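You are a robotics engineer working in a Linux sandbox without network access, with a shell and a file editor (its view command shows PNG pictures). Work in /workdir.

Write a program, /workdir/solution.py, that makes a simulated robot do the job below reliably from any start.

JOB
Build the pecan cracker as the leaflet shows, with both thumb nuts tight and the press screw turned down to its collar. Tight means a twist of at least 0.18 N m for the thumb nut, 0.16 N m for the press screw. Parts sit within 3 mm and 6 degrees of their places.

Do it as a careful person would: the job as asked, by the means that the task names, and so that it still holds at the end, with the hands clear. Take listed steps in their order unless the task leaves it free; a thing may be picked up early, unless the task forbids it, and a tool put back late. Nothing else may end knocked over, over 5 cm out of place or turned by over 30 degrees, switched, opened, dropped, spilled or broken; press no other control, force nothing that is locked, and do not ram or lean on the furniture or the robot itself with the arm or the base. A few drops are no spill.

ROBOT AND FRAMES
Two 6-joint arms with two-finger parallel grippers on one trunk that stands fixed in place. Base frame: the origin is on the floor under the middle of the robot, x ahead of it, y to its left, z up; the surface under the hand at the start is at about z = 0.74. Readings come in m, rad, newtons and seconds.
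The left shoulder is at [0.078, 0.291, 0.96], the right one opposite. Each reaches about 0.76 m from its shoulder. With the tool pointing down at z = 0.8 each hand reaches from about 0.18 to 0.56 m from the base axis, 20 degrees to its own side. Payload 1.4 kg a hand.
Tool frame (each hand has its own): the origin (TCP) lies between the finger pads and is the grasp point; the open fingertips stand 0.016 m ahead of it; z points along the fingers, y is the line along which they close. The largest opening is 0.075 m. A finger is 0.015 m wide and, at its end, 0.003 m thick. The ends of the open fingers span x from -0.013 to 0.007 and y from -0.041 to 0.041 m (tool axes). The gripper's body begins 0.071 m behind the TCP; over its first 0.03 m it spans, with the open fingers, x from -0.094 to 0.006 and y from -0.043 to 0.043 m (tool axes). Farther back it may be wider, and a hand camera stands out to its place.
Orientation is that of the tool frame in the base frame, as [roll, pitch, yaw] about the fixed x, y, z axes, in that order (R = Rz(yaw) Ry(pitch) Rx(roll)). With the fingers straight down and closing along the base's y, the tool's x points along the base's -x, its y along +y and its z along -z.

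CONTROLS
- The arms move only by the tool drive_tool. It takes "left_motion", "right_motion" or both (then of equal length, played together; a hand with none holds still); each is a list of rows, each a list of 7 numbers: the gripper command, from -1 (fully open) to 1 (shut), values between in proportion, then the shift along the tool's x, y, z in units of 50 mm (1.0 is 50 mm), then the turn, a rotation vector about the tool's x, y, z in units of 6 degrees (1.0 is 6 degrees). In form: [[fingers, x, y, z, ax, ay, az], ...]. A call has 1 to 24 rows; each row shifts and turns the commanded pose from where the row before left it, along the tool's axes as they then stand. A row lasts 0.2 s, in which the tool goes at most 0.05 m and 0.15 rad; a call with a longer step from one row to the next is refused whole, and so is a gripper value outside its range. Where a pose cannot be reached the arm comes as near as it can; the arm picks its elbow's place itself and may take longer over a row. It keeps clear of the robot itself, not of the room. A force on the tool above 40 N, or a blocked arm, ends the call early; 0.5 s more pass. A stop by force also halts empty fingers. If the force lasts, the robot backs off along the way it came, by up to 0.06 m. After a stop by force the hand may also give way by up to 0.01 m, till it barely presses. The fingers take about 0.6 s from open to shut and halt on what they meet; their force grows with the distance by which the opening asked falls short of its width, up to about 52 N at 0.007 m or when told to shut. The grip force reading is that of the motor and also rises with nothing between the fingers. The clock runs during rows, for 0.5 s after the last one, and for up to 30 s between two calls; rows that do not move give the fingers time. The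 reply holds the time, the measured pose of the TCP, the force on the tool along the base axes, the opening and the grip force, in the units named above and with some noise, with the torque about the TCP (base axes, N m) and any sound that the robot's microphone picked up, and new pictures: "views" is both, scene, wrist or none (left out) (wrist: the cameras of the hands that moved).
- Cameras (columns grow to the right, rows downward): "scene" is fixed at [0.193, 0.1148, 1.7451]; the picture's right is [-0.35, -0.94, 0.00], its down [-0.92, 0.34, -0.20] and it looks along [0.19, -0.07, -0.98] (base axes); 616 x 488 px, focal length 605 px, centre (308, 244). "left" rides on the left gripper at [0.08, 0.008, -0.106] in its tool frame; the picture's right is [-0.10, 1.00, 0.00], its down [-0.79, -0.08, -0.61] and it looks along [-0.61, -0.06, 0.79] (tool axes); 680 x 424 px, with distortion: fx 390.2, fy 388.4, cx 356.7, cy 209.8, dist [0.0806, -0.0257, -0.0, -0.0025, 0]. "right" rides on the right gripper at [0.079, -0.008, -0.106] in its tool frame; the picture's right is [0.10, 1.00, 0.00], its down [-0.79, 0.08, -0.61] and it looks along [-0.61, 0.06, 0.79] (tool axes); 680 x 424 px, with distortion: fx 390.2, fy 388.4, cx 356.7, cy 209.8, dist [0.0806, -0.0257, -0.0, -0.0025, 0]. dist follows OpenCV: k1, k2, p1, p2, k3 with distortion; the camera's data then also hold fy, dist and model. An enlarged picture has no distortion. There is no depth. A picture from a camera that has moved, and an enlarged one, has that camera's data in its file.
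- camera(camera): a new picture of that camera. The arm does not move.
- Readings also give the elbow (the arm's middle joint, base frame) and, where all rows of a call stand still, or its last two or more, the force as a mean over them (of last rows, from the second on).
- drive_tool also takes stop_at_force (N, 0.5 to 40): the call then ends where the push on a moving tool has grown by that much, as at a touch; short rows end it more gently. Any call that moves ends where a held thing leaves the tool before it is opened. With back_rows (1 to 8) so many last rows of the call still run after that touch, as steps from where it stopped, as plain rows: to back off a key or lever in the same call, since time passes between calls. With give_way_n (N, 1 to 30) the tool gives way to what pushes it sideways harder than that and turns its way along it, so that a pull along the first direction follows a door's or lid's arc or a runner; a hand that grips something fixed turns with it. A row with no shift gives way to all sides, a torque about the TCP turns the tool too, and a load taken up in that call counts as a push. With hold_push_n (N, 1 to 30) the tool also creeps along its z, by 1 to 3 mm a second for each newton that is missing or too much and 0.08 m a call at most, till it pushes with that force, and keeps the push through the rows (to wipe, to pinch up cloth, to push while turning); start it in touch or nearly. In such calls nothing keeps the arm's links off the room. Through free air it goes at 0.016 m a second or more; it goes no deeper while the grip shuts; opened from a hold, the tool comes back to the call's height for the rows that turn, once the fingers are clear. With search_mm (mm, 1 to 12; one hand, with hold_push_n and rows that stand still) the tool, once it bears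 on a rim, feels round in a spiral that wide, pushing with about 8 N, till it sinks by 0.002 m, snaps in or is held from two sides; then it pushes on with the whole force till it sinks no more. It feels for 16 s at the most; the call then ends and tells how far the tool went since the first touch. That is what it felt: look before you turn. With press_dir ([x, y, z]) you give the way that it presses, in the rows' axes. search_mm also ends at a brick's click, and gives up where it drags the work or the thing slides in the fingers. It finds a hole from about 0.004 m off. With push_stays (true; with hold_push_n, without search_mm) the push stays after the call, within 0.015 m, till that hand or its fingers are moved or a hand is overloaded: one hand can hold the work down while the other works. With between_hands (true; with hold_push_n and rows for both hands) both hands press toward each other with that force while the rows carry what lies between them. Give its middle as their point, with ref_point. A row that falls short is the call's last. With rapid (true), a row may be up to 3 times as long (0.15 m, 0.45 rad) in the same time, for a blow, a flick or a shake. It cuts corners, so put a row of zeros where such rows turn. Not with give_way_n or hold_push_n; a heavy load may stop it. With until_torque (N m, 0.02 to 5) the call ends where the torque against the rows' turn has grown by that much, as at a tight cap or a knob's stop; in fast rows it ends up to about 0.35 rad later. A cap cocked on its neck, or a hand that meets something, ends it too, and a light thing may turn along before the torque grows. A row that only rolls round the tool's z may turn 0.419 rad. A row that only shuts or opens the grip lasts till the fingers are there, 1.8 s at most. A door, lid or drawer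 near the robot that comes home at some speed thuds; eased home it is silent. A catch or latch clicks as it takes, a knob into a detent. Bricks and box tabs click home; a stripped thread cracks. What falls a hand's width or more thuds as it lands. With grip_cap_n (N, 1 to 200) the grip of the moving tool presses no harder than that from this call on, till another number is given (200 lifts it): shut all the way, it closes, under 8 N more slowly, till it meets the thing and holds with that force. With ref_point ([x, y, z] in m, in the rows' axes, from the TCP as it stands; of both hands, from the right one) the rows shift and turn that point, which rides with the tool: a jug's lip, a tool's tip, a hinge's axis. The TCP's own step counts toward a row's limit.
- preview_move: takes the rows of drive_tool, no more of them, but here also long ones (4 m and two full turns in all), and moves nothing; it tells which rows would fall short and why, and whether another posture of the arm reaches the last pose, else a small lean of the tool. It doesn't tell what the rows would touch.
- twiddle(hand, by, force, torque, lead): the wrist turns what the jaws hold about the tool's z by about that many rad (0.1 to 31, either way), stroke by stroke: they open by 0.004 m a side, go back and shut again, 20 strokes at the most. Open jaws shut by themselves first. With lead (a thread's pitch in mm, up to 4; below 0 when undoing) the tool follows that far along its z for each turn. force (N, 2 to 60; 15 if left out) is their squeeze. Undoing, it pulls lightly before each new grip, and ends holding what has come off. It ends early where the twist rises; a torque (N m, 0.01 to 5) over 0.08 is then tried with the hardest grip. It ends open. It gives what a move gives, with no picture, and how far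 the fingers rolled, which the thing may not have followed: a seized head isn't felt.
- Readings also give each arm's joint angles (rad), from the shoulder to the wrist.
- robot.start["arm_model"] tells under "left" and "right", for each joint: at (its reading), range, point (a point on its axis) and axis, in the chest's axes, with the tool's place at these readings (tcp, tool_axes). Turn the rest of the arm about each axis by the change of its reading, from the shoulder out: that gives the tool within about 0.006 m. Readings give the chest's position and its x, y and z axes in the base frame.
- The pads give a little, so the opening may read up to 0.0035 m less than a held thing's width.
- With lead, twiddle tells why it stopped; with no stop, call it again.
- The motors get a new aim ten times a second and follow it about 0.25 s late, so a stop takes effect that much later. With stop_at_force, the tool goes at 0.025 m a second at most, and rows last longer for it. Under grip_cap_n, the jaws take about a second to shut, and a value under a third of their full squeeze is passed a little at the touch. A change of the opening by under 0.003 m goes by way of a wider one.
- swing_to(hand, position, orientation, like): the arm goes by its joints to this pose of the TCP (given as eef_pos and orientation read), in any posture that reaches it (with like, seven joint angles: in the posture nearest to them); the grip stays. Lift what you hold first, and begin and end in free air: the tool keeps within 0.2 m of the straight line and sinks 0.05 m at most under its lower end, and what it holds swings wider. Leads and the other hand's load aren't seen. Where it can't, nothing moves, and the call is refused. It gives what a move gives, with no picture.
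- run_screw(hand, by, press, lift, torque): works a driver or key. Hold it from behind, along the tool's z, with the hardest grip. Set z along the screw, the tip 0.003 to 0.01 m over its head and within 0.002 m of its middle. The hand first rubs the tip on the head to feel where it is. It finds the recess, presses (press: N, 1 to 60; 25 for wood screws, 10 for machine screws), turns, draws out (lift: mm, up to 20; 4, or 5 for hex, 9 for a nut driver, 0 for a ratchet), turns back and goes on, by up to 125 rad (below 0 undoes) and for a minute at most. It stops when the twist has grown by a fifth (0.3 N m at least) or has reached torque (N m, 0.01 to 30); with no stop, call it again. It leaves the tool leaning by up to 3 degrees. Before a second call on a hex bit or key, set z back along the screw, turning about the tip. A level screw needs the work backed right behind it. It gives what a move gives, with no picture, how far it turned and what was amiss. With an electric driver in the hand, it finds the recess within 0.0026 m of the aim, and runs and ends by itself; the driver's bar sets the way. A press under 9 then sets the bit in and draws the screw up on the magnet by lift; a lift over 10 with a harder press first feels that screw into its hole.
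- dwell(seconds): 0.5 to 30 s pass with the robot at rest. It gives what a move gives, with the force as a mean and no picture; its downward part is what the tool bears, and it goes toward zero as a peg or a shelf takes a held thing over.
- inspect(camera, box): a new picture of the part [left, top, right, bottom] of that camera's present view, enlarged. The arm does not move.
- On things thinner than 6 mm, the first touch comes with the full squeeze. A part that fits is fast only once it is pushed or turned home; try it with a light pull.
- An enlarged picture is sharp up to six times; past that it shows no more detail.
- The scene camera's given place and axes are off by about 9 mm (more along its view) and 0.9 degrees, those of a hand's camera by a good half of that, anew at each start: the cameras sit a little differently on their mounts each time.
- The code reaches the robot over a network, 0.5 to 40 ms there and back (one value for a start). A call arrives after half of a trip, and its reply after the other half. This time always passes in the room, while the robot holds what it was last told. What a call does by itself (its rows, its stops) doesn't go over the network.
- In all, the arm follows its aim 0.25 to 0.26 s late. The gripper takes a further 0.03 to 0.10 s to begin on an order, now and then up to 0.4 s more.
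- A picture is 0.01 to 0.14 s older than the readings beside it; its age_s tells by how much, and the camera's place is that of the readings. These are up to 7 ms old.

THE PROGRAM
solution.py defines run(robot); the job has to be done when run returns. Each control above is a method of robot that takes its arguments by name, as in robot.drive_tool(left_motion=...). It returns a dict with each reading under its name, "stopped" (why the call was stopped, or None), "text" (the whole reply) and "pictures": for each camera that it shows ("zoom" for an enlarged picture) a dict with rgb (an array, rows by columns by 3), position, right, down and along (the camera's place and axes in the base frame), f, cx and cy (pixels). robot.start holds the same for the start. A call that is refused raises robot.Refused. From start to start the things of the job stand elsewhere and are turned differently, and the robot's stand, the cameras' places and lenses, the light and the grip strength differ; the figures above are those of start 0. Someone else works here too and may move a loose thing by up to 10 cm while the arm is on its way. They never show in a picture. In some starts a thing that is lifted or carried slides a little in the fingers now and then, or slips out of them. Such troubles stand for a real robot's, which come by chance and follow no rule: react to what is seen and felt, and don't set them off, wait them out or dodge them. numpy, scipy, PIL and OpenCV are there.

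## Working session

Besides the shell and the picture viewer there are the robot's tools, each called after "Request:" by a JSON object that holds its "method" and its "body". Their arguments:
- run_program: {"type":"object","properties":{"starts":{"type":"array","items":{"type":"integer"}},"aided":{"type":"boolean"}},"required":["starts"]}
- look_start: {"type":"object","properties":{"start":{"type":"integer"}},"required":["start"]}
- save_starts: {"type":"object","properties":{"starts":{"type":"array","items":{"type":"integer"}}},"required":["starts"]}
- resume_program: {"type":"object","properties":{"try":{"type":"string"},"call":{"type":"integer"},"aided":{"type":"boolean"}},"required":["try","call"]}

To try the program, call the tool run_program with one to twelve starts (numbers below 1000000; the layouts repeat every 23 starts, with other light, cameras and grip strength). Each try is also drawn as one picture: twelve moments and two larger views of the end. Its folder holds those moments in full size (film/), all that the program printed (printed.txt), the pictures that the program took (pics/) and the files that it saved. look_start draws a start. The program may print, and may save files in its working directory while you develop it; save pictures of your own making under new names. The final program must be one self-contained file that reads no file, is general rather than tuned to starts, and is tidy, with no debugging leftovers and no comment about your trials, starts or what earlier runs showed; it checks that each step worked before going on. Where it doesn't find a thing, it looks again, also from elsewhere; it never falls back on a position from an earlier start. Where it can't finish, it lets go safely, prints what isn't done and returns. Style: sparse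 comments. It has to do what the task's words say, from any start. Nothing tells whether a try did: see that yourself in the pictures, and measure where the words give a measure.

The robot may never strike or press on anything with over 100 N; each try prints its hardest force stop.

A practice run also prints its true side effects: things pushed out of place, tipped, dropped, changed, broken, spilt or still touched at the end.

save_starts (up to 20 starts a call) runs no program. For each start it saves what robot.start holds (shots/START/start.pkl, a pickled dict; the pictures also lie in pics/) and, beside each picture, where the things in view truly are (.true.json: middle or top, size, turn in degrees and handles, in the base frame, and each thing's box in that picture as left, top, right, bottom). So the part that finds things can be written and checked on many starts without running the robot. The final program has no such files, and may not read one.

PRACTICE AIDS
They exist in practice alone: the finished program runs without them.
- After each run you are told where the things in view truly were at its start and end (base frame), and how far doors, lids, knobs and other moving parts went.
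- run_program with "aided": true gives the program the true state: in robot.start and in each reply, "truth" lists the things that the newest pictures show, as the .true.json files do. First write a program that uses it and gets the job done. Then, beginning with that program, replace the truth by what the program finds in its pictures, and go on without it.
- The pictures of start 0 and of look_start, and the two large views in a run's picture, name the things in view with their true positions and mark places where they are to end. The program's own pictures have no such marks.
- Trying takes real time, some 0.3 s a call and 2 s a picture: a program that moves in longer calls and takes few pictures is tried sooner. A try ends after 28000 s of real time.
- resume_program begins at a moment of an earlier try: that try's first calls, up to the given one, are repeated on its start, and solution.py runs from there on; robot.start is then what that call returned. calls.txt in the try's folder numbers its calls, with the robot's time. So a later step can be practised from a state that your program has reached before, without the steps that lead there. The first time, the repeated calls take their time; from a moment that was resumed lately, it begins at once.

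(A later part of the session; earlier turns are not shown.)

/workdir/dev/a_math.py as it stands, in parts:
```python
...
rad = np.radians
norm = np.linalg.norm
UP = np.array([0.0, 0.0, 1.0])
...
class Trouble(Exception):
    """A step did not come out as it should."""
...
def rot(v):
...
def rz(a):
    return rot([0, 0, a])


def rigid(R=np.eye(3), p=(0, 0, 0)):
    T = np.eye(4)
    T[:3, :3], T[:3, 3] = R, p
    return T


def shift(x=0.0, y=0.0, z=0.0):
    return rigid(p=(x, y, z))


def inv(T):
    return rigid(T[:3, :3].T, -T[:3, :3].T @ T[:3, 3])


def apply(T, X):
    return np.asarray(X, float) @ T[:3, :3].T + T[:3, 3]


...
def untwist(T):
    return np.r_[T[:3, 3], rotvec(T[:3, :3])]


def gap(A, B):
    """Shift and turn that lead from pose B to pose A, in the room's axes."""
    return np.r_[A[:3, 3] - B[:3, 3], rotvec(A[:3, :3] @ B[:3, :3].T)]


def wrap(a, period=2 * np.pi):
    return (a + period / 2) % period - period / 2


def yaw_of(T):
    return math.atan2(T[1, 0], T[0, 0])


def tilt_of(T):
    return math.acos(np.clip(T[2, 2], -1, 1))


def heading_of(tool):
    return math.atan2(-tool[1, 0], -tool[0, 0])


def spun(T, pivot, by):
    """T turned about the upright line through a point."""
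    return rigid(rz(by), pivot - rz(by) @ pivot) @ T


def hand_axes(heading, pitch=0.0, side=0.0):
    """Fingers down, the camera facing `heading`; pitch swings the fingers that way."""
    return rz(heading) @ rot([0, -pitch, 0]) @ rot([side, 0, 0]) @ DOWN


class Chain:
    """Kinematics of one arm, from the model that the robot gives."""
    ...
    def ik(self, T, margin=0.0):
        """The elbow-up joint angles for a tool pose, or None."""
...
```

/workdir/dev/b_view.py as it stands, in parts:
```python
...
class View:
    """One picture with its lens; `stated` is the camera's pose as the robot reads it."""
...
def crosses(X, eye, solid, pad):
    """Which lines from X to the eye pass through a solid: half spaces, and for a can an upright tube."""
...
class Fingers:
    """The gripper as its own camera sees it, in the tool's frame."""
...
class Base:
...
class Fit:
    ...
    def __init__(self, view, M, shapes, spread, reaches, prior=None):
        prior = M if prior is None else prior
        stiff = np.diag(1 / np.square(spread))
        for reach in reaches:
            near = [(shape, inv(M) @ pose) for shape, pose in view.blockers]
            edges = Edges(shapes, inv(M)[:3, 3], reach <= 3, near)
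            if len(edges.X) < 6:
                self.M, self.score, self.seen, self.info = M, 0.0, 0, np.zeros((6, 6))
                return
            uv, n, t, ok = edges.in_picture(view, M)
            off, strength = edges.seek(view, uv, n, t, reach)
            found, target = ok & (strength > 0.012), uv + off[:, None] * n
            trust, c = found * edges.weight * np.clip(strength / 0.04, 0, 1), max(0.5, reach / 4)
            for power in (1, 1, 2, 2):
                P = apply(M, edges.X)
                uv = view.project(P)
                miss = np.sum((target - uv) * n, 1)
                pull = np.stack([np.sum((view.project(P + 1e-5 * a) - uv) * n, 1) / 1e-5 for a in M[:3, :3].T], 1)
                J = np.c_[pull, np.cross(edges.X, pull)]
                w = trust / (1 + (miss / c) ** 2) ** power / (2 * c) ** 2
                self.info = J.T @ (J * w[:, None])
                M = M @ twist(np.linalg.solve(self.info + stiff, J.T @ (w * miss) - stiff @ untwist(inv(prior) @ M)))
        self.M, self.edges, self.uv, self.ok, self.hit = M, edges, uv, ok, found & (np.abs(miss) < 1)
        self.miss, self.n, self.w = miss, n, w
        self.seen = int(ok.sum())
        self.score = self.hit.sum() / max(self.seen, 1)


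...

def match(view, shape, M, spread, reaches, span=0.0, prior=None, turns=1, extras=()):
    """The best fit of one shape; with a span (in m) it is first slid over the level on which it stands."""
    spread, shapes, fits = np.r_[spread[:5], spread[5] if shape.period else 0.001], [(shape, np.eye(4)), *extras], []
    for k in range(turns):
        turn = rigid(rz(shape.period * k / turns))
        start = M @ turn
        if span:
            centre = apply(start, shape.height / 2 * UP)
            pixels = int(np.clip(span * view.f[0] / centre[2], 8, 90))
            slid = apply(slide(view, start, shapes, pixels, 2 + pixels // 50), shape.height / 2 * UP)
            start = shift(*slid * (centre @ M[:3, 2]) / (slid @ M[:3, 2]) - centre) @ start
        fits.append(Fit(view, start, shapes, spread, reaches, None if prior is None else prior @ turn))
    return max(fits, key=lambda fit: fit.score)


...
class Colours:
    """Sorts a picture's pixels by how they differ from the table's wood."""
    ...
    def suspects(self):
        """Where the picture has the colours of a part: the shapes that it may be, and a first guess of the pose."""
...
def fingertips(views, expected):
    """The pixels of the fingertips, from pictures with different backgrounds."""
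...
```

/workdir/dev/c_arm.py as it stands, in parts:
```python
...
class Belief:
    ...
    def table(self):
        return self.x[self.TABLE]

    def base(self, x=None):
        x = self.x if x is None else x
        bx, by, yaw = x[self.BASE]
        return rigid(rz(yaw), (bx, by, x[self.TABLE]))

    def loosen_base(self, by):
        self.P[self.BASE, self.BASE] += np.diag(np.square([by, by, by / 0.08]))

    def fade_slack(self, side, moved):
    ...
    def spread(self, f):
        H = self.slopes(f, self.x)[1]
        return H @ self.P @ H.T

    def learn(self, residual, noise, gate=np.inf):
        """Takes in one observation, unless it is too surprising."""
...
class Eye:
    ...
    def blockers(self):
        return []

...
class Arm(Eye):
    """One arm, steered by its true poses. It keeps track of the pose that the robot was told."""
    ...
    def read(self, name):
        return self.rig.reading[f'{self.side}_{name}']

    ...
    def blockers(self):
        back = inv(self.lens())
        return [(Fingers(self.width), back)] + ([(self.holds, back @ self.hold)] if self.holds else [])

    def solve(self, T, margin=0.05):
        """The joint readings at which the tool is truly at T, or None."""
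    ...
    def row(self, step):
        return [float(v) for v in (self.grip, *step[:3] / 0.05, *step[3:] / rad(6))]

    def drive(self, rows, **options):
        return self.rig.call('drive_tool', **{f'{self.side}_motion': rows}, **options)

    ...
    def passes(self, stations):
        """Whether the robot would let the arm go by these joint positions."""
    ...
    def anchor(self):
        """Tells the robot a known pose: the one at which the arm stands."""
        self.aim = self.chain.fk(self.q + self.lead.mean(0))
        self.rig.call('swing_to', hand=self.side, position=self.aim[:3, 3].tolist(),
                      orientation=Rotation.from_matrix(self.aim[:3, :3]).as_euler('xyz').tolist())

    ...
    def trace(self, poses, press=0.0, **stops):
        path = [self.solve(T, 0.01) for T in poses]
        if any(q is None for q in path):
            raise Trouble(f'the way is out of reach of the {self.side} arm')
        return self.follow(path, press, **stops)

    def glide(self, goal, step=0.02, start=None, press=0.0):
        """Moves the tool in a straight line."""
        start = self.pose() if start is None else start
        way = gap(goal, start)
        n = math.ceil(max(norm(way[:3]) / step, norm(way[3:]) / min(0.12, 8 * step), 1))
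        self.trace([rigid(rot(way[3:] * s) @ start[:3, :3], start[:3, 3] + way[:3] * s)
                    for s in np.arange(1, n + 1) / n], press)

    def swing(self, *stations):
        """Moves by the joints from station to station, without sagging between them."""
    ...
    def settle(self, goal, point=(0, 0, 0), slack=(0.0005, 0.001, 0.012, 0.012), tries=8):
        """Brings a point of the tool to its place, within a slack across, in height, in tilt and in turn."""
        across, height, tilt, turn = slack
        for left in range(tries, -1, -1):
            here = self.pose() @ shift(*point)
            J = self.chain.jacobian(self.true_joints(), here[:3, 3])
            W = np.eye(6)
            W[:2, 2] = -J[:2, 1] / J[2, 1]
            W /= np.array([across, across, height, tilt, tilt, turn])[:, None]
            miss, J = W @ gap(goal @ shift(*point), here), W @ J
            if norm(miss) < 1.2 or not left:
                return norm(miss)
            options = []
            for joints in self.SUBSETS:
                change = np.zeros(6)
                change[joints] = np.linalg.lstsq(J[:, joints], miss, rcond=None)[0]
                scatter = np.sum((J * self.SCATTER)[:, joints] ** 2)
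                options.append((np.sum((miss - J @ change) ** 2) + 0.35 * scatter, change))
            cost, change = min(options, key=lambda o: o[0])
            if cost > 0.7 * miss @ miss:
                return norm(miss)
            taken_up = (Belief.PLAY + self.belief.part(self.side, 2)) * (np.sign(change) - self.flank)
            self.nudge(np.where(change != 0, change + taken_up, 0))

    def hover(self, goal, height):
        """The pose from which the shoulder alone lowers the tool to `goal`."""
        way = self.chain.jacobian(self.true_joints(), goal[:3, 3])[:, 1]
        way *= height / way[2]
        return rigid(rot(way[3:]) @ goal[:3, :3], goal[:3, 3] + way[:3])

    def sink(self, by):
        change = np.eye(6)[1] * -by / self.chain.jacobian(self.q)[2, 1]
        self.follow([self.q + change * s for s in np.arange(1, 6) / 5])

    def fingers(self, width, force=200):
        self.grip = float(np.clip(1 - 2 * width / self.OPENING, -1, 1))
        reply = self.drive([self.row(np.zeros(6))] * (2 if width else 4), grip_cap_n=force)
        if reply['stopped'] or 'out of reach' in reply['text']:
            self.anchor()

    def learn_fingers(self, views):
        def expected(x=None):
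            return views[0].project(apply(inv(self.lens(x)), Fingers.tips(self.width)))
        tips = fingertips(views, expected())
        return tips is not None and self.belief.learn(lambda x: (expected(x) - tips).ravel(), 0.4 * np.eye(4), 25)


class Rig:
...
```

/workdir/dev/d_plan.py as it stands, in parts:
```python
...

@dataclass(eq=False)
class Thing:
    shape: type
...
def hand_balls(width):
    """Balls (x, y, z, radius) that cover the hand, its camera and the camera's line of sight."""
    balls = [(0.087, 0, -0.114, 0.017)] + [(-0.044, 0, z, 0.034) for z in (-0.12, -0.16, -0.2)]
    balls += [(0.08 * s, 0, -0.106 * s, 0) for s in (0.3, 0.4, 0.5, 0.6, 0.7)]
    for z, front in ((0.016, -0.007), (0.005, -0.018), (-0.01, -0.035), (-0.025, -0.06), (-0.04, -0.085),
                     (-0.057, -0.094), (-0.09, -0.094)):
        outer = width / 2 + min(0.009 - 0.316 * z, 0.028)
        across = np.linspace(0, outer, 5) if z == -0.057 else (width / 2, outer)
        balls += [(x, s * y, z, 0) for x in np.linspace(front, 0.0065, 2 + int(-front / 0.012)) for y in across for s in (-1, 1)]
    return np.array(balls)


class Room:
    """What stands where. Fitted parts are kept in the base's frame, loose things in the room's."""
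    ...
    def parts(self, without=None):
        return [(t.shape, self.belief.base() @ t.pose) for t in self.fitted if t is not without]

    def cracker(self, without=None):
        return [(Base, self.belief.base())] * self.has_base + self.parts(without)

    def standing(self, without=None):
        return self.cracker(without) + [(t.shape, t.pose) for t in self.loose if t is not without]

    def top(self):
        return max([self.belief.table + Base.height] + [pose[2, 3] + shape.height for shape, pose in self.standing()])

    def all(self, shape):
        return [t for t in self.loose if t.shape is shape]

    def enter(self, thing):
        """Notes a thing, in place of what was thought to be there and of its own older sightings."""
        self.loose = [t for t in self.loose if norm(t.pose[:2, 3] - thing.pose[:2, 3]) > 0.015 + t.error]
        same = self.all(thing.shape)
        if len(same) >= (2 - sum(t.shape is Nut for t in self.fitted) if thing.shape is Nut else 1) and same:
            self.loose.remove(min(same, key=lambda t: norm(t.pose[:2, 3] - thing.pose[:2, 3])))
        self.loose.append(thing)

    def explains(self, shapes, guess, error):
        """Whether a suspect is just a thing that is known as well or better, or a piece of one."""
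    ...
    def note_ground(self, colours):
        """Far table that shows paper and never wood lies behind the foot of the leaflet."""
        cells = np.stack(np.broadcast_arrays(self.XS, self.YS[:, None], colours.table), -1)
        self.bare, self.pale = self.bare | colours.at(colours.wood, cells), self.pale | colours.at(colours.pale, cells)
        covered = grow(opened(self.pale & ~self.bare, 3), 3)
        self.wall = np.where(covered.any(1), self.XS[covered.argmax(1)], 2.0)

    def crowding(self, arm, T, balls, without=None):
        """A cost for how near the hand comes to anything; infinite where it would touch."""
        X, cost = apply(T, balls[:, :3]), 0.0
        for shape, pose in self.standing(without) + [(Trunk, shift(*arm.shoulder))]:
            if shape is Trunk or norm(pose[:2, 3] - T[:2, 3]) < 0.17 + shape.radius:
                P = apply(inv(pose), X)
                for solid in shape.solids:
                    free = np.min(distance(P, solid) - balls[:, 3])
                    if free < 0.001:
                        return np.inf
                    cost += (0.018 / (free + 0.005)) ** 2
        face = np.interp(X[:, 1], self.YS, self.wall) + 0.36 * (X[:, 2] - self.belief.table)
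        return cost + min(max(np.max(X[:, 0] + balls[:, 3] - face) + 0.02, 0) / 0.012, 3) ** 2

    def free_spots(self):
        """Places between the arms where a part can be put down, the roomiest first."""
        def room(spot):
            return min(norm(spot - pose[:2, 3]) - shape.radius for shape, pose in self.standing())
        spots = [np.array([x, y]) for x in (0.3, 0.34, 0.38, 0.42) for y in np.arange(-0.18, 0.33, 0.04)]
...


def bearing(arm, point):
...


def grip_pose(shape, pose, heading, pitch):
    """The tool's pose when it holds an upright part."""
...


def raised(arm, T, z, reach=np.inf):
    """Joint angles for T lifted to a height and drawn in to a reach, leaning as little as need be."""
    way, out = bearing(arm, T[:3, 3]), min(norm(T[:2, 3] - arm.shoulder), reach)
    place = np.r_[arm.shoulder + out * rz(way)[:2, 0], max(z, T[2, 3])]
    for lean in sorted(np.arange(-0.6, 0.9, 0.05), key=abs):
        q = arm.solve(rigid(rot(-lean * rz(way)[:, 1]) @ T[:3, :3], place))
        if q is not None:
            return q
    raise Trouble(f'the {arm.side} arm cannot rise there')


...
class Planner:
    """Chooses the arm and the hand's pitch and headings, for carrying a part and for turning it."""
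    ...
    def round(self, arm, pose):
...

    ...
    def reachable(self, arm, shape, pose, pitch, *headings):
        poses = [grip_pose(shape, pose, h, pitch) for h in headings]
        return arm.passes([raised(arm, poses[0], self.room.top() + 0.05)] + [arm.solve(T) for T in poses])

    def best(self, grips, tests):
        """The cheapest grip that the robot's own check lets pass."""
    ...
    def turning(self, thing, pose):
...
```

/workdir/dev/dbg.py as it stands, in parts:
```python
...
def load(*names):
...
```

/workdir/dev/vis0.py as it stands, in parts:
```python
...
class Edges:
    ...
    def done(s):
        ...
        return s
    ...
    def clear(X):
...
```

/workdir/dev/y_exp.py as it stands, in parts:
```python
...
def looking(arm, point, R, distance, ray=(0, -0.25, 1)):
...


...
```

```bash
cd /workdir/dev; python3 - <<'EOF'
s=open('d_plan.py').read()
s=s.replace('''    """Balls (x, y, z, radius) that cover the hand, its camera and the camera's line of sight."""''','''    """Balls (x, y, z, radius) that cover the hand and its camera, in the tool's frame."""''')
s=s.replace('''    balls += [(0.08 * s, 0, -0.106 * s, 0) for s in (0.3, 0.4, 0.5, 0.6, 0.7)]
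''','')
s=s.replace('''        X, cost = apply(T, balls[:, :3]), 0.0
        for shape, pose in self.standing(without) + [(Trunk, shift(*arm.shoulder))]:
''','''        X, cost = apply(T, balls[:, :3]), 2.0 * self.hides(arm, T, T[:3, 3], without)
        for shape, pose in self.around(arm, without):
''')
s=s.replace('''    def top(self):''','''    def around(self, arm, without=None):
        return self.standing(without) + [(Trunk, shift(*arm.shoulder))]

    def hides(self, arm, T, point, without=None):
        """Whether something stands between a point and the camera of a hand at T."""
        lens = apply(T, arm.mount[:3, 3])
        return any(crosses(apply(inv(pose), [point + 0.25 * (lens - point)]), apply(inv(pose), lens), solid, 0.01)[0]
                   for shape, pose in self.around(arm, without) for solid in shape.solids)

    def top(self):''')
s=s.replace('''    """Joint angles for T lifted to a height and drawn in to a reach, leaning as little as need be."""''','''    """T lifted to a height and drawn in to a reach, leaning as little as need be."""''')
s=s.replace('''        q = arm.solve(rigid(rot(-lean * rz(way)[:, 1]) @ T[:3, :3], place))
        if q is not None:
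            return q
''','''        U = rigid(rot(-lean * rz(way)[:, 1]) @ T[:3, :3], place)
        if arm.solve(U) is not None:
            return U
''')
s=s.replace('''        return arm.passes([raised(arm, poses[0], self.room.top() + 0.05)] + [arm.solve(T) for T in poses])''','''        return arm.passes([arm.solve(T) for T in (raised(arm, poses[0], self.room.top() + 0.05), *poses)])''')
s=s.replace('''@dataclass
class Grip:''','''def looking(arm, point, R, height):
    """A pose with the given axes whose camera, `height` over a point, sees it below the fingertips."""
    ray = R @ arm.lens()[:3, :3] @ [0, 0.27, 1]
    return rigid(R, point + ray * height / min(ray[2], -0.35) - R @ arm.lens()[:3, 3])


@dataclass
class Grip:''')
open('d_plan.py','w').write(s)
EOF
cat > e_job.py <<'EOF'


# ---------------------------------------------------------------- finding things

class Scout:
    """Moves the hands through free air and keeps the map of the room true."""
    STANDING = [0.01, 0.01, 0.004, 0.006, 0.006, 0.2]
    HELD = [0.003, 0.003, 0.003, 0.05, 0.05, 0.1]
    FITTED = [0.001, 0.001, 0.004, 0.03, 0.03, 0.2]
    GOOD = 0.6
    # Survey stations: x, y, heading, pitch. The right arm takes their mirror images.
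    TOUR = [(0.3, 0.32, 0.0, -0.2), (0.28, 0.08, 0.0, -0.2), (0.4, 0.1, -0.3, 0.2), (0.4, 0.34, 0.25, 0.2)]
    # Calibration views of the base: turn, pitch, side lean.
    DANCE = [(0, 0.15, 0), (-0.6, 0.1, 0.15), (-1.2, 0, -0.2), (-0.4, -0.1, -0.2),
             (0.5, 0.25, 0.2), (1.2, 0, 0.15), (0.6, -0.1, -0.1), (0.1, 0.3, 0)]

    def __init__(self, robot):
        self.rig = Rig(robot)
        self.belief, self.arms = self.rig.belief, list(self.rig.arms.values())
        self.room, self.calibrated = Room(self.belief), []

    def ceiling(self, arm):
        return self.room.top() + Fingers.END + 0.03 + (arm.holds.HOLD if arm.holds else 0)

    def rise(self, arm):
        if arm.pose()[2, 3] < self.ceiling(arm) - 0.008:
            arm.glide(raised(arm, arm.pose(), self.ceiling(arm)), 0.012)

    def fly(self, arm, goal):
        """Goes over everything to a pose, keeping away from the far side of the table."""
        self.rise(arm)
        z, here = self.ceiling(arm), arm.pose()
        stations = [raised(arm, T, z, 0.44) for T in (here, goal) if norm(T[:2, 3] - arm.shoulder) > 0.46
                    and abs(bearing(arm, goal[:3, 3]) - bearing(arm, here[:3, 3])) > 0.2]
        arm.swing(*(arm.solve(T) for T in (*stations, raised(arm, goal, z))))
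        if goal[2, 3] < z:
            arm.glide(goal, 0.012)

    def park(self, arm):
        if not arm.parked:
            side = np.sign(arm.shoulder[1])
            self.fly(arm, rigid(hand_axes(0.8 * side), (0.22, 0.47 * side, 0.96)))
            arm.parked = True

    def travel(self, arm, goal):
        for other in self.arms:
            if other is not arm:
                self.park(other)
        self.fly(arm, goal)

    def overlook(self, arm, point, heading, without=None):
        """Brings the hand's camera to where it has a free view of a point."""
        for turn, pitch in itertools.product((heading, bearing(arm, point), 0), rad([0, 10, -10, 20, -20, 30, 40])):
            R = hand_axes(turn, pitch)
            T = looking(arm, point, R, self.ceiling(arm) + (R @ arm.mount[:3, 3])[2] - point[2])
            if arm.solve(T) is not None and not self.room.hides(arm, T, point, without):
                return self.travel(arm, T)
        raise Trouble(f'the {arm.side} hand finds no place to look from')

    def examine(self, eye, view, shapes, guess, span, spread):
        """Which of the shapes is near the guess, and where exactly; None if none is."""
        camera = eye.camera()
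        rough = [match(view, shape, inv(camera) @ guess, spread, (8, 6, 4, 3, 2), span) for shape in shapes]
        zoom = eye.zoom(view, shapes[0], max(rough, key=lambda fit: fit.score).M)
        fine = [match(zoom, shape, fit.M, spread, (12, 8, 5, 3, 3), 0, fit.prior, shape.TURNS) for shape, fit in zip(shapes, rough)]
        fit, shape = max(zip(fine, shapes), key=lambda pair: pair[0].score)
        return Thing(shape, camera @ fit.M, eye.ERROR) if fit.score > self.GOOD and fit.seen > 30 else None

    def identify(self, eye, view, shapes, guess, span):
        thing = self.examine(eye, view, shapes, guess, span, self.STANDING)
        if thing:
            thing.pose = rigid(rz(yaw_of(thing.pose)), (*thing.pose[:2, 3], guess[2, 3]))
        return thing

    def survey(self, eye, view=None):
        """Notes all that a camera sees."""
        room, view = self.room, view or eye.view()
        view.blockers = eye.blockers()
        colours = Colours(view, eye.camera(), self.belief.table)
        room.note_ground(colours)
        for shapes, guess in colours.suspects():
            if room.explains(shapes, guess, eye.ERROR) or Base in shapes and room.has_base:
                continue
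            thing = Thing(Block, guess, eye.ERROR) if Block in shapes else self.identify(eye, view, shapes, guess, 0.012)
            if thing and thing.shape is Base:
                self.belief.place_base(thing.pose)
                room.has_base = self.sight(eye)
            elif thing:
                room.enter(thing)

    def seek(self, found):
        """Looks from one place after another until `found` holds."""
        holding = [arm for arm in self.arms if arm.holds]
        if not found():
            for arm in self.arms:
                self.park(arm)
            self.survey(self.rig.scene)
        for arm, (x, y, heading, pitch) in itertools.product(holding or self.arms, self.TOUR):
            if not found():
                side = np.sign(arm.shoulder[1])
                self.travel(arm, rigid(hand_axes(side * heading, pitch), (x, side * y, 1.02)))
                self.survey(arm)
        return found()

    def sight(self, eye, view=None):
        """Learns from a picture of the base. Tells whether it was where it should be."""
        belief, view = self.belief, view or eye.view(self.room.parts())
        M = inv(eye.camera()) @ belief.base()
        doubt = np.sqrt(np.diag(belief.spread(lambda x: untwist(inv(M) @ inv(eye.camera(x)) @ belief.base(x)))))
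        if doubt[:3].max() > 0.002:
            fit = match(view, Base, M, [0.01] * 3 + [0.05] * 3, (14, 10, 6, 4, 3, 2, 2), 3 * doubt[:2].max())
        else:
            fit = match(view, Base, M, 4 * doubt, (4, 3, 2, 2))
        noise = np.linalg.inv(fit.info + 100 * np.eye(6)) + np.diag([1e-4] * 3 + [5e-4] * 3) ** 2
        return fit.score > self.GOOD and belief.learn(lambda x: untwist(inv(fit.M) @ inv(eye.camera(x)) @ belief.base(x)), noise, 60)

    def watch_base(self, arm):
        """Takes a good look at the base, which may have been moved."""
        view = arm.view(self.room.parts())
        if not self.sight(arm, view):
            self.belief.place_base(self.belief.base())
            if not self.sight(arm, view):
                self.room.has_base = False
                raise Trouble('the base is not where it was')
        return view

    def calibrate(self, arm):
        """Looks at the base from several sides, to learn the errors of the joints and the camera."""
        views = []
        for turn, pitch, side in self.DANCE:
            point = apply(self.belief.base(), 0.04 * UP)
            for more in np.arange(0, 0.6, 0.1):
                R = rz(bearing(arm, point)) @ rot([0, -more, 0]) @ hand_axes(turn, pitch, side)
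                T = looking(arm, point, R, max(0.22, self.ceiling(arm) + (R @ arm.mount[:3, 3])[2] - point[2]))
                if arm.solve(T) is not None:
                    self.travel(arm, T)
                    views.append(self.watch_base(arm))
                    break
        arm.learn_fingers(views)
        self.survey(arm, views[-1])
        self.calibrated.append(arm)

    def get_ready(self):
        if not self.seek(lambda: self.room.has_base):
            raise Trouble('the base was not found')
        for arm in sorted(self.arms, key=lambda a: norm(a.shoulder - self.belief.base()[:2, 3])):
            if arm not in self.calibrated:
                self.calibrate(arm)


# ---------------------------------------------------------------- the job

class Job(Scout):
    CLUTCH = {Nut: 30, Screw: 16}
    TIGHT = 0.3

    def __init__(self, robot):
        super().__init__(robot)
        self.planner, self.grip = Planner(self.rig, self.room), None

    def seat(self, x, z):
        return self.belief.base() @ shift(x, 0, z)

    def height(self, arm):
        return (arm.pose() @ arm.hold)[2, 3] - self.belief.table

    def confirm(self, arm, thing, heading):
        """Looks at a loose thing and its surroundings from above; it may have been moved."""
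        self.overlook(arm, apply(thing.pose, thing.shape.height / 2 * UP), heading, thing)
        self.room.loose.remove(thing)
        view = arm.view()
        seen = self.identify(arm, view, [Cup, Nut] if thing.shape in (Cup, Nut) else [thing.shape], thing.pose, 0.01 + thing.error)
        if seen:
            self.room.enter(seen)
        self.survey(arm, view)
        return seen if seen in self.room.all(thing.shape) else None

    def fetch(self, shape, x):
        """Takes a part in a grip that can bring it to its seat, if need be by way of a free spot."""
        for _ in range(5):
            if not self.seek(lambda: self.room.all(shape)):
                raise Trouble(f'the {shape.name} was not found')
            goal = self.seat(x, shape.REST)
            thing = min(self.room.all(shape), key=lambda t: norm(t.pose[:2, 3] - goal[:2, 3]))
            grip = self.planner.carrying(thing, goal, shape.LEAD)
            arm = grip.arm if grip else min(self.arms, key=lambda a: norm(a.shoulder - thing.pose[:2, 3]))
            thing = self.confirm(arm, thing, grip.take if grip else bearing(arm, thing.pose[:3, 3]))
            if not thing:
                continue
            grip = self.planner.carrying(thing, goal, shape.LEAD)
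            if grip:
                return self.pick(thing, grip)
            self.relay(thing, goal)
        raise Trouble(f'no grip on the {shape.name} leads to its place')

    def relay(self, thing, goal):
        for _, spot in self.room.free_spots()[:8]:
            halfway = rigid(goal[:3, :3], (*spot, self.belief.table))
            grip = self.planner.carrying(thing, halfway, False)
            if grip:
                self.pick(thing, grip)
                return self.put_down(grip.arm, halfway, grip.put)
        raise Trouble(f'the {thing.shape.name} is out of reach')

    def pick(self, thing, grip):
        arm, shape, known = grip.arm, thing.shape, self.room.around(grip.arm, thing)

        def tool(up):
            heading = grip.take - (wrap(grip.take - yaw_of(thing.pose), shape.period) if shape is Screw else 0)
            return shift(z=up) @ grip_pose(shape, thing.pose, heading, grip.pitch)

        arm.fingers(shape.OPEN)
        self.travel(arm, tool(0.035))
        for up, span in ((0.004, 0.012), (None, 0)):
            if not self.room.hides(arm, arm.pose(), thing.pose[:3, 3], thing):
                seen = self.identify(arm, arm.view(known), [shape], thing.pose, span)
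                if not seen:
                    self.room.loose.remove(thing)
                    raise Trouble(f'the {shape.name} is not where it was')
                thing.pose = seen.pose
            if up:
                arm.glide(tool(up), 0.008)
        arm.settle(tool(0), slack=(0.0007, 0.0007, 0.008, 0.03))
        arm.fingers(0)
        self.room.loose.remove(thing)
        arm.holds, arm.hold, self.grip = shape, inv(arm.pose()) @ thing.pose, grip
        self.check_width(arm, shape)
        arm.glide(shift(z=0.03) @ arm.pose(), 0.006)

    def check_width(self, arm, shape):
        if abs(arm.width - shape.WIDTH) > 0.006:
            arm.holds = None
            raise Trouble(f'the {shape.name} is not between the fingers')

    def check_hold(self, arm):
        """Measures how the part sits in the fingers."""
        self.check_width(arm, arm.holds)
        view = arm.view()
        view.blockers.pop()
        for span in (0, 0.008):
            seen = self.examine(arm, view, [arm.holds], arm.pose() @ arm.hold, span, self.HELD)
            if seen:
                arm.hold = inv(arm.pose()) @ seen.pose
                return
        raise Trouble(f'the {arm.holds.name} is not seen in the hand')

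    def carrying(self, arm, place, heading):
        """The tool's pose that has the held part at a place, turned as far as may be to suit a heading."""
        turn = wrap(heading - heading_of(place @ inv(arm.hold)))
        return place @ rigid(rz(round(turn / np.pi) * np.pi if arm.holds is Bridge else turn)) @ inv(arm.hold)

    def let_go(self, arm, shape):
        arm.anchor()
        arm.holds = None
        arm.fingers(shape.OPEN - 0.006)
        arm.glide(shift(z=0.03) @ arm.pose(), 0.006)

    def put_down(self, arm, place, heading):
        shape = arm.holds
        self.travel(arm, self.carrying(arm, shift(z=0.02) @ place, heading))
        self.check_hold(arm)
        goal = self.carrying(arm, place, heading)
        arm.settle(arm.hover(goal, 0.005), arm.hold[:3, 3], (0.002, 0.001, 0.008, 0.03))
        arm.sink(0.008)
        self.room.enter(Thing(shape, rigid(rz(yaw_of(arm.pose() @ arm.hold)), place[:3, 3]), arm.ERROR))
        self.let_go(arm, shape)

    def insert(self, grip, x):
        """Slides the held part onto the cracker; a threaded one is also started on its thread."""
        arm, shape = grip.arm, grip.arm.holds

        def tool(z):
            return self.carrying(arm, self.seat(x, z), grip.put)

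        self.overlook(arm, self.seat(x / 2, 0.06)[:3, 3], grip.put)
        self.watch_base(arm)
        self.check_hold(arm)
        self.travel(arm, tool(shape.TOUCH + 0.02))
        if not self.sight(arm):
            raise Trouble('the base is not seen')
        arm.glide(tool(shape.TOUCH + 0.006), 0.004)
        self.check_hold(arm)
        for _ in range(5):
            self.sight(arm)
            before = arm.q
            miss = arm.settle(arm.hover(tool(shape.TOUCH), 0.004), arm.hold[:3, 3],
                              (0.0004, 0.0012, 0.008, 0.006 if shape is Bridge else 0.05))
            if arm.q is before:
                break
        if miss > 4:
            raise Trouble(f'the {shape.name} does not line up')
        arm.sink(0.008)
        if self.height(arm) < shape.TOUCH - 0.0015:
            arm.glide(tool(shape.REST - 0.0015), 0.002, tool(shape.TOUCH - 0.004), press=2)
        if self.height(arm) > shape.REST + 0.002:
            arm.feel_way_in()
        self.check_width(arm, shape)
        if self.height(arm) > shape.REST + 0.002:
            raise Trouble(f'the {shape.name} does not slide home')
        part = Thing(shape, shift(x, 0, shape.REST))
        if shape.LEAD:
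            self.start_thread(arm, part, tool(shape.REST), grip.sweep)
        self.room.fitted.append(part)
        self.let_go(arm, shape)
        return part

    def start_thread(self, arm, part, tool, sweep):
        """Turns the part with a light press, until a light pull shows that the thread has taken."""
        pivot = (self.belief.base() @ part.pose)[:3, 3]
        turns = [spun(tool, pivot, -a) for a in np.linspace(0, sweep, math.ceil(sweep / 0.143) + 1)[1:]]
        arm.trace(turns, press=4)
        before = self.height(arm)
        arm.glide(shift(z=0.007) @ turns[-1], 0.002, turns[-1])
        if self.height(arm) > before + 0.004:
            raise Trouble(f'the thread of the {part.shape.name} has not taken')
        arm.glide(turns[-1], 0.002)

    def inspect(self, arm, part):
        """Measures a fitted part against the base; one that is not on its seat counts as loose again."""
        view = arm.view(self.room.parts())
        self.sight(arm, view)
        view.blockers = arm.blockers() + [(shape, inv(arm.camera()) @ pose) for shape, pose in self.room.cracker(part)]
        for span in (0, 0.006):
            seen = self.examine(arm, view, [part.shape], self.belief.base() @ part.pose, span, self.FITTED)
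            if seen:
                break
        else:
            raise Trouble(f'the {part.shape.name} is not seen in its place')
        pose = inv(self.belief.base()) @ seen.pose
        highest = part.shape.REST + 0.002
        if norm(pose[:2, 3] - part.pose[:2, 3]) > 0.002 or pose[2, 3] > highest or tilt_of(pose) > rad(4):
            self.room.fitted.remove(part)
            self.room.enter(seen)
            raise Trouble(f'the {part.shape.name} is not on its seat')
        if part.shape.LEAD:
            part.pose = rigid(rz(yaw_of(pose)), (*part.pose[:2, 3], pose[2, 3]))

    def tighten(self, part):
        """Runs a threaded part down stroke by stroke, in a grip that slips before harm is done."""
        shape, idle = part.shape, []
        grip = self.planner.turning(part, self.belief.base() @ part.pose)
        if not grip:
            raise Trouble(f'no hand can turn the {shape.name}')
        arm, last, near = grip.arm, grip.put - grip.sweep, False

        def tool(heading):
            return grip_pose(shape, self.belief.base() @ part.pose, heading, grip.pitch)

        def first():
            flats = yaw_of(self.belief.base() @ part.pose)
            return grip.put + 0.1 - ((grip.put + 0.1 - flats) % shape.period if shape is Screw else 0.1)

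        def now():
            return last + grip.sweep / 2 + wrap(heading_of(arm.pose()) - last - grip.sweep / 2)

        def arc_to(heading):
            return [tool(h) for h in np.linspace(now(), heading, math.ceil(abs(heading - now()) / 0.143) + 1)[1:]]

        arm.fingers(shape.OPEN - 0.006)
        self.travel(arm, shift(z=0.025) @ tool(first()))
        self.inspect(arm, part)
        arm.glide(tool(first()), 0.005)
        for count in range(50):
            if near or count % 4 == 1:
                self.inspect(arm, part)
            if count:
                arm.trace(arc_to(first()))
            arm.settle(tool(first()), slack=(0.001, 0.001, 0.02, 0.06), tries=3)
            arm.fingers(0, 200 if near else self.CLUTCH[shape])
            self.check_width(arm, shape)
            start = now()
            if near and self.pull_tight(arm, tool, start, np.median(idle + [0.1])):
                self.let_go(arm, shape)
                return self.inspect(arm, part)
            free = near or arm.trace(arc_to(last), until_torque=0.12)
            twist_now = arm.read('torque')[2]
            near = not near and (not free or twist_now > 0.25)
            idle += [twist_now] * (not near)
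            turned = start - now()
            part.pose = part.pose @ rigid(rz(-turned), -min(shape.LEAD * turned / (2 * np.pi), part.pose[2, 3] - shape.HOME) * UP)
            arm.anchor()
            arm.fingers(shape.OPEN - 0.006)
        raise Trouble(f'the {shape.name} does not come tight')

    def pull_tight(self, arm, tool, start, idle):
        """Turns on in small steps until the twist is well over what is asked."""
        most = 0.0
        for step in range(1, 16):
            arm.trace([tool(start - rad(1.2) * step)])
            most = max(most, arm.read('torque')[2] - idle)
            if most > self.TIGHT:
                break
        return most > 0.8 * self.TIGHT

    def mount(self, shape, x):
        self.get_ready()
        part = next((t for t in self.room.fitted if t.shape is shape and t.pose[0, 3] == x), None)
        if part is None:
            if not (self.grip and self.grip.arm.holds):
                self.fetch(shape, x)
            part = self.insert(self.grip, x)
        if shape.LEAD:
            self.tighten(part)
            if part.pose[2, 3] > shape.HOME + 0.0015:
                raise Trouble(f'the {shape.name} binds before it is down')
        else:
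            self.inspect(self.grip.arm, part)

    def recover(self):
        for arm in self.arms:
            if not arm.parked:
                arm.anchor()
                if arm.holds and arm.width < 0.6 * arm.holds.WIDTH:
                    arm.holds = None
                if not arm.holds:
                    arm.fingers(min(max(arm.width + 0.014, 0.04), Arm.OPENING))
                self.rise(arm)


STEPS = [('the anvil cup in its ring', Cup, 0), ('the bridge on the posts', Bridge, 0),
         ('the first thumb nut tight', Nut, -Base.POST), ('the second thumb nut tight', Nut, Base.POST),
         ('the press screw down to its collar', Screw, 0)]


def run(robot):
    job, todo, setbacks = Job(robot), list(STEPS), 0
    for arm in job.arms:
        arm.anchor()
    while todo and setbacks < 4:
        name, shape, x = todo[0]
        try:
            if setbacks:
                job.recover()
            job.mount(shape, x)
            todo, setbacks = todo[1:], 0
        except (Trouble, robot.Refused) as trouble:
            print(f'Setback with {name}: {trouble}')
            setbacks += 1
    if todo:
        job.recover()
        print('Not done: ' + ', '.join(step[0] for step in todo))
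    for arm in job.arms:
        job.park(arm)
EOF
python3 - <<'EOF'
s=open('/workdir/dev/c_arm.py').read()
s=s.replace('''    def loosen_base(self, by):
        self.P[self.BASE, self.BASE] += np.diag(np.square([by, by, by / 0.08]))
''','''    def place_base(self, pose):
        """Forgets where the base was, and takes a rough new place that is turned the same way round."""
        self.x[self.BASE] = *pose[:2, 3], self.x[self.BASE][2] + wrap(yaw_of(pose) - self.x[self.BASE][2], np.pi)
        self.P[self.BASE], self.P[:, self.BASE] = 0, 0
        self.P[self.BASE, self.BASE] = np.diag([0.02, 0.02, 0.15]) ** 2
''')
s=s.replace('''    def fingers(self''','''    def feel_way_in(self):
        """Lets the robot press down and feel round, for a part that has caught on an edge."""
        self.anchor()
        self.drive([self.row(np.zeros(6))] * 4, hold_push_n=10, search_mm=3, press_dir=(-self.pose()[2, :3]).tolist())
        self.anchor()

    def fingers(self''')
s=s.replace('''        for left in range(tries, -1, -1):''','''        for left in range(tries, -1, -1):''')
open('/workdir/dev/c_arm.py','w').write(s)
s=open('/workdir/dev/b_view.py').read()
s=s.replace('''        prior = M if prior is None else prior
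''','''        self.prior = prior = M if prior is None else prior
''')
s=s.replace("spread, shapes, fits = np.r_[spread[:5], spread[5] if shape.period else 0.001], [(shape, np.eye(4)), *extras], []","spread, shapes, fits = np.r_[spread[:5], spread[5] if shape.period else 0.001], [(shape, np.eye(4))], []").replace("prior=None, turns=1, extras=()):","prior=None, turns=1):")
open('/workdir/dev/b_view.py','w').write(s)
EOF
```

```text
(no output)
```

```bash
cd /workdir/dev; python3 - <<'EOF'
s=open('d_plan.py').read()
s=s.replace("@ [0, 0.27, 1]","@ [0, -0.26, 1]")
open('d_plan.py','w').write(s)
s=open('e_job.py').read()
s=s.replace("max(0.22, self.ceiling","max(0.25, self.ceiling")
a=s.index("\n\nSTEPS = [")
s=s[:a]+'''
    def build(self):
        setbacks = 0
        while self.todo and setbacks < 4:
            name, shape, x = self.todo[0]
            try:
                if setbacks:
                    self.recover()
                self.mount(shape, x)
                self.todo, setbacks = self.todo[1:], 0
            except (Trouble, self.rig.robot.Refused) as trouble:
                print(f'Setback with {name}: {trouble}')
                setbacks += 1
        if self.todo:
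            self.recover()
            print('Not done: ' + ', '.join(step[0] for step in self.todo))
        for arm in self.arms:
            self.park(arm)


def run(robot):
    job = Job(robot)
    for arm in job.arms:
        arm.anchor()
    job.build()
'''
s=s.replace('''class Job(Scout):
''','''class Job(Scout):
    STEPS = [('the anvil cup in its ring', Cup, 0), ('the bridge on the posts', Bridge, 0),
             ('the first thumb nut tight', Nut, -Base.POST), ('the second thumb nut tight', Nut, Base.POST),
             ('the press screw down to its collar', Screw, 0)]
''')
s=s.replace("self.planner, self.grip = Planner(self.rig, self.room), None","self.planner, self.grip, self.todo = Planner(self.rig, self.room), None, self.STEPS")
open('e_job.py','w').write(s)
EOF
cat > x_dev.py <<'EOF'

# ---- development helpers
import pickle, time, copy, glob, traceback, functools
np.set_printoptions(precision=2, suppress=True, linewidth=250)
LOG, EXAM, OFFSET, DEPTH, TRUTH, JOB = [], [], [0], [0], {}, [None]
TR = open('trace.txt', 'w')
def ncall(): return len(LOG) + OFFSET[0]
def note(*a): print(f'{ncall():4d}' + ' ' * DEPTH[0], *a, file=TR, flush=True)
def mm(v):
    v = np.asarray(v); return np.r_[v[:3] * 1e3, np.degrees(v[3:])]
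def lag(arm):
    q = arm.chain.ik(arm.aim); return np.degrees(q - arm.q) if q is not None else None
_call = Rig.call
def _logged(self, name, **kw):
    reply = _call(self, name, **kw)
    LOG.append(dict(name=name, kw=kw, r={k: v for k, v in self.reading.items() if k not in ('pictures', 'arm_model')}, x=self.belief.x.copy(),
                    arms={s: dict(q=a.q.copy(), aim=a.aim.copy(), cam=a.camera(), pose=a.pose(), hold=a.hold) for s, a in self.arms.items()}))
    if reply.get('stopped'): note('STOPPED', name, reply['stopped'])
    elif name != 'preview_move' and 'out of reach' in reply['text']: note('REACH', name, [l for l in reply['text'].split('\n') if 'out of reach' in l])
    snd = [l for l in reply['text'].split('\n') if 'sound' in l or 'heard' in l]
    if snd: note('SOUND', snd)
    return reply
Rig.call = _logged
_vinit = View.__init__
def _vi(self, p): _vinit(self, p); self.call = ncall()
View.__init__ = _vi
def nearest(job, p, z=False):
    ts = [t for t in job.rig.reading.get('truth', []) if 'centre' in t and 'pecan' != t['name']]
    return min(ts, key=lambda t: norm((np.array(t['centre']) - p)[:3 if z else 2]), default=None)
def versus(job, shape, T):
    c = apply(T, shape.height / 2 * UP); t = nearest(job, c, True)
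    return '' if t is None else f"| {t['name']} err {(c - t['centre']) * 1e3} tilt {t['tilt']} yaw {np.degrees(wrap(yaw_of(T) - rad(t['yaw'] + 30 * (shape is Screw)), getattr(shape, 'period', 0) or 1e-9)):.1f}"
def show(a):
    if isinstance(a, Eye): return a.side
    if isinstance(a, type): return a.__name__
    if isinstance(a, Thing): return f'{a.shape.__name__}{a.pose[:3, 3] * 1e3}'
    if isinstance(a, Grip): return f'Grip({a.cost:.1f} {a.arm.side} p{np.degrees(a.pitch):.0f} take{np.degrees(a.take):.0f} put{np.degrees(a.put):.0f} sw{np.degrees(a.sweep):.0f})'
    if isinstance(a, np.ndarray) and a.shape == (4, 4): return f'T{np.round(a[:3, 3] * 1e3)}'
    if isinstance(a, (list, tuple)): return ','.join(show(x) for x in a)
    if isinstance(a, (float, np.floating)): return f'{a:.3f}'
    if isinstance(a, (bool, np.bool_, int, type(None))): return str(a)
    return '.'
def wrapm(cls, name, before=True, after=None):
    f = getattr(cls, name)
    def g(self, *a, **k):
        if before: note(name, *map(show, a))
        DEPTH[0] += 1
        try: r = f(self, *a, **k)
        except Trouble as e:
            if not getattr(e, 'told', 0): note('TROUBLE', e); e.told = 1
            raise
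        finally: DEPTH[0] -= 1
        if after: after(self, r, *a, **k)
        return r
    setattr(cls, name, g)
FITS = []
_match = match
def match(view, shape, M, *a, **k):
    fit = _match(view, shape, M, *a, **k); FITS.append((view, shape, fit)); return fit
def _exam(job, r, eye, view, shapes, guess, span, spread):
    fs = FITS[-2 * len(shapes):]; z = fs[-1][0]; best = max(fs[len(shapes):], key=lambda f: f[2].score)
    T = eye.camera() @ best[2].M
    note('exam', eye.side, ' '.join(f'{s.__name__}:{f.score:.2f}/{f.seen}' for v, s, f in fs), 'OK' if r else 'NO', T[:3, 3] * 1e3, 'd', mm(gap(T, guess)), versus(job, best[1], T))
    EXAM.append(dict(view=view.call, zoom=z.call, side=eye.side, shapes=[s.__name__ for s in shapes], cam=eye.camera(), guess=guess, span=span, spread=spread, M=[f.M for v, s, f in fs], score=[f.score for v, s, f in fs],
                     blockers=[(s.__name__ if isinstance(s, type) else eye.width, p) for s, p in view.blockers], truth=nearest(job, apply(T, best[1].height / 2 * UP), True), ok=bool(r)))
    FITS.clear()
wrapm(Scout, 'examine', False, _exam)
def _sight(job, r, eye, view=None):
    f = FITS[-1][2]; FITS.clear(); b = job.belief
    note('sight', eye.side, f'{f.score:.2f}/{f.seen}', r, f"s{getattr(b, 'surprise', 0):.1f}", mm(untwist(inv(f.prior) @ f.M)), versus(job, Base, b.base()) if DEPTH[0] < 3 or not r else '')
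wrapm(Scout, 'sight', False, _sight)
for n in ('survey', 'calibrate', 'overlook'): wrapm(Scout, n)
for n in ('fetch', 'relay', 'pick', 'put_down', 'insert', 'start_thread', 'inspect', 'tighten', 'mount', 'recover', 'confirm', 'let_go'): wrapm(Job, n)
wrapm(Job, 'pull_tight', False, lambda j, r, arm, tool, start, idle: note('pull', r, f'idle {idle:.2f}', [e['r'][arm.side + '_torque'][2] for e in LOG[-6:]]))
for n in ('carrying', 'turning'): wrapm(Planner, n, False, lambda p, r, *a: note('plan', show(r)))
def state(arm):
    job = JOB[0]; T = arm.pose() @ (arm.hold if arm.holds else np.eye(4))
    return f"{mm(untwist(inv(job.belief.base()) @ T))[:5 if arm.holds else 3]} h{np.degrees(heading_of(arm.pose())):.0f} lag {lag(arm)} F {arm.read('contact_force')} T {arm.read('torque')} w {arm.width * 1e3:.1f}/{arm.read('gripper_force')}"
wrapm(Arm, 'settle', False, lambda a, r, goal, point=(0, 0, 0), *x, **k: note('settle', f'{r:.1f}', mm(gap(a.pose() @ shift(*point), goal @ shift(*point)))))
wrapm(Arm, 'learn_fingers', False, lambda a, r, v: note('fingers', r, len(v), f'{a.belief.surprise:.1f}', mm(a.belief.part(a.side, 0)), np.degrees(a.belief.part(a.side, 1))))
for n in ('sink', 'feel_way_in'): wrapm(Arm, n, False, lambda a, r, *x, n=n, **k: note(n, state(a)))
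def _traced(a, r, poses, press=0, **k):
    if press or k or (a.holds and a.pose()[2, 3] < .88 and norm(a.pose()[:2, 3] - a.belief.base()[:2, 3]) < .08): note('trace', len(poses), r, state(a))
wrapm(Arm, 'trace', False, _traced)
wrapm(Arm, 'fingers', False, lambda a, r, w, f=200: w or note('shut', f, a.width, a.read('gripper_force')))

class _P(pickle.Pickler):
    def persistent_id(self, o):
        if isinstance(o, type) and globals().get(o.__name__) is o and o.__module__ == Job.__module__: return o.__name__
        if o is JOB[0].rig.robot: return 'robot'
        if isinstance(o, dict) and 'rgb' in o: return 'none'
def keep(job):
    _P(open(f'state_{ncall()}.pkl', 'wb')).dump(job); note('KEPT', ncall())
def restore(robot, run, call):
    class U(pickle.Unpickler):
        def persistent_load(self, i): return robot if i == 'robot' else None if i == 'none' else globals()[i]
    OFFSET[0] = call
    return U(open(glob.glob(f'/workdir/runs/{run}*/state_{call}.pkl')[0], 'rb')).load()
for n in ('fetch', 'insert', 'tighten'):
    def k(self, *a, f=getattr(Job, n)):
        keep(self); return f(self, *a)
    setattr(Job, n, k)
_build = Job.build
def _b(self):
    JOB[0] = self; t = time.process_time()
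    try: _build(self)
    except Exception: note(traceback.format_exc()); raise
    finally:
        note('END', self.rig.reading['clock'], 'cpu', time.process_time() - t); pickle.dump(dict(log=LOG, exam=EXAM), open('log.pkl', 'wb'))
Job.build = _b
EOF
cat > mk.sh <<'EOF'
#!/bin/bash
cd /workdir/dev; cat a_math.py b_view.py c_arm.py d_plan.py e_job.py "$@" > ../solution.py; python3 -m pyflakes ../solution.py 2>/dev/null | head; python3 -c "import ast;ast.parse(open('/workdir/solution.py').read())"
EOF
cat > ld.py <<'EOF'
for n in ('a_math','b_view','c_arm','d_plan','e_job','dbg'): exec(open('/workdir/dev/'+n+'.py').read())
from plot import *
def mm(v):
    v = np.asarray(v); return np.r_[v[:3] * 1e3, np.degrees(v[3:])]
def log(run=None):
    p=sorted(glob.glob('/workdir/runs/'+(run or '')+'*/log.pkl'))[-1]; return pickle.load(open(p,'rb'))
START=pickle.load(open('/workdir/shots/0/start.pkl','rb'))
CH={s:Chain(START['arm_model'][s],shift(0,0,.96)) for s in ('left','right')}
np.set_printoptions(precision=2, suppress=True, linewidth=200)
EOF
cat > t32.py <<'EOF'
exec(open('ld.py').read())
class Fake:
    start=START
    def preview_move(self,**k): return dict(text='every row is in reach')
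L=pickle.load(open('layouts.pkl','rb'))
N={'anvil cup':Cup,'cracker bridge':Bridge,'thumb nut':Nut,'press screw':Screw,'oak block':Block}
def sh(g): return 'NONE' if g is None else f'{g.cost:4.1f} {g.arm.side[0]} p{np.degrees(g.pitch):.0f} {np.degrees(g.take):.0f}>{np.degrees(g.put):.0f}/{np.degrees(g.sweep):.0f}'
for s,th in L.items():
    j=Job(Fake()); t0=time.time()
    for t in th:
        T=rigid(rz(rad(t['yaw']+30*('screw' in t['name']))),[*t['centre'][:2],.74])
        if t['name']=='cracker base': j.belief.place_base(T); j.room.has_base=True
        elif t['name'] in N: j.room.loose.append(Thing(N[t['name']],T))
    out=[]
    for name,shape,x in j.STEPS:
        goal=j.seat(x,shape.REST); th_=min(j.room.all(shape),key=lambda t:norm(t.pose[:2,3]-goal[:2,3]))
        g=j.planner.carrying(th_,goal,shape.LEAD); j.room.loose.remove(th_); p=Thing(shape,shift(x,0,shape.REST)); j.room.fitted.append(p)
        out.append(sh(g)+(' ['+sh(j.planner.turning(p,goal))+']' if shape.LEAD else ''))
    print(s,' | '.join(out),f'{time.time()-t0:.0f}s')
j=Job(Fake())
for x,y,h,p in j.TOUR: print(j.arms[0].solve(rigid(hand_axes(h,p),(x,y,1.02))) is not None)
EOF
python3 t32.py
```

```text
0  5.4 l p41 -70>-6/0 |  1.2 l p14 14>-13/0 |  4.7 l p21 -54>37/150 [ 3.3 l p7 57>57/180] |  3.9 l p7 -88>71/180 [ 3.0 l p14 71>71/180] |  2.8 l p14 297>44/150 [ 3.5 l p14 14>14/120] 21s
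1  5.4 r p41 89>12/0 |  1.4 l p14 49>9/0 |  3.6 l p14 -74>60/180 [ 3.2 l p14 60>60/180] |  3.6 r p7 65>116/180 [ 3.2 r p7 116>116/180] |  4.0 r p28 407>92/120 [ 3.6 l p14 5>5/120] 17s
2  5.3 l p41 -19>-78/0 |  1.8 l p14 92>282/0 |  4.2 l p7 -70>78/180 [ 3.3 l p14 78>78/180] |  3.6 l p14 -73>84/180 [ 3.4 l p14 84>84/180] |  2.8 l p14 12>72/180 [ 2.3 l p14 72>72/180] 18s
3  8.9 r p-8 20>32/0 |  1.7 l p14 -49>41/0 | 11.1 l p-8 -28>66/90 [ 3.0 r p14 140>140/180] |  3.3 r p14 14>124/180 [ 3.0 r p14 124>124/180] |  4.9 l p41 210>25/150 [ 2.0 r p14 122>122/180] 21s
4  5.1 l p41 -80>-42/0 |  1.5 l p14 88>316/0 |  3.6 l p14 -80>51/180 [ 3.0 l p14 51>51/180] |  3.9 l p21 -73>55/150 [ 3.7 l p21 55>55/150] |  4.3 r p41 39>101/120 [ 3.5 l p14 28>28/120] 17s
5  5.7 r p41 87>-8/0 |  1.5 r p21 68>345/0 |  4.7 r p7 79>105/180 [ 3.2 r p14 115>115/180] |  9.1 l p41 -157>26/150 [ 3.3 r p14 128>128/180] |  2.3 r p14 317>112/180 [ 2.1 r p14 112>112/180] 19s
6  5.4 l p41 -63>-36/0 |  1.2 l p14 6>326/0 |  4.0 l p14 -90>37/150 [ 3.6 l p14 37>37/150] |  6.5 l p41 -14>51/150 [ 4.1 l p35 51>51/150] |  4.6 l p41 -28>24/120 [ 3.5 l p21 24>24/120] 14s
7  5.3 l p41 64>46/0 |  1.8 l p14 -73>50/0 |  4.8 l p21 -35>69/180 [ 3.3 l p14 69>69/180] |  4.1 l p21 -73>64/180 [ 3.4 l p14 64>64/180] |  3.0 l p28 310>66/180 [ 2.3 l p14 76>76/180] 16s
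8  5.6 l p41 -4>40/0 |  1.9 l p21 72>19/0 |  5.8 l p41 -87>43/150 [ 3.4 l p14 63>63/180] |  7.2 r p41 87>72/90 [ 6.7 r p41 72>72/90] |  4.6 l p35 298>20/120 [ 3.8 l p35 20>20/120] 13s
9  5.9 r p41 90>27/0 |  2.2 r p14 64>78/0 |  3.8 r p14 84>135/180 [ 3.1 r p14 135>135/180] |  4.9 r p35 61>119/180 [ 3.0 r p14 119>119/180] |  2.4 r p14 317>127/180 [ 2.0 r p14 127>127/180] 22s
10  5.7 r p41 58>66/0 |  2.0 l p28 -20>265/0 |  3.8 l p14 -65>59/180 [ 3.4 l p14 59>59/180] |  7.5 l p41 -97>10/90 [ 7.0 l p41 10>10/90] |  6.4 r p41 441>76/90 [ 3.8 l p35 29>29/120] 15s
11  4.9 l p41 -14>-83/0 |  2.3 r p35 6>67/0 |  3.9 r p7 -53>120/180 [ 3.3 r p14 120>120/180] |  3.9 r p21 22>113/180 [ 3.4 r p14 113>113/180] |  3.2 r p35 -11>116/180 [ 2.2 r p14 116>116/180] 11s
False
False
True
True
```

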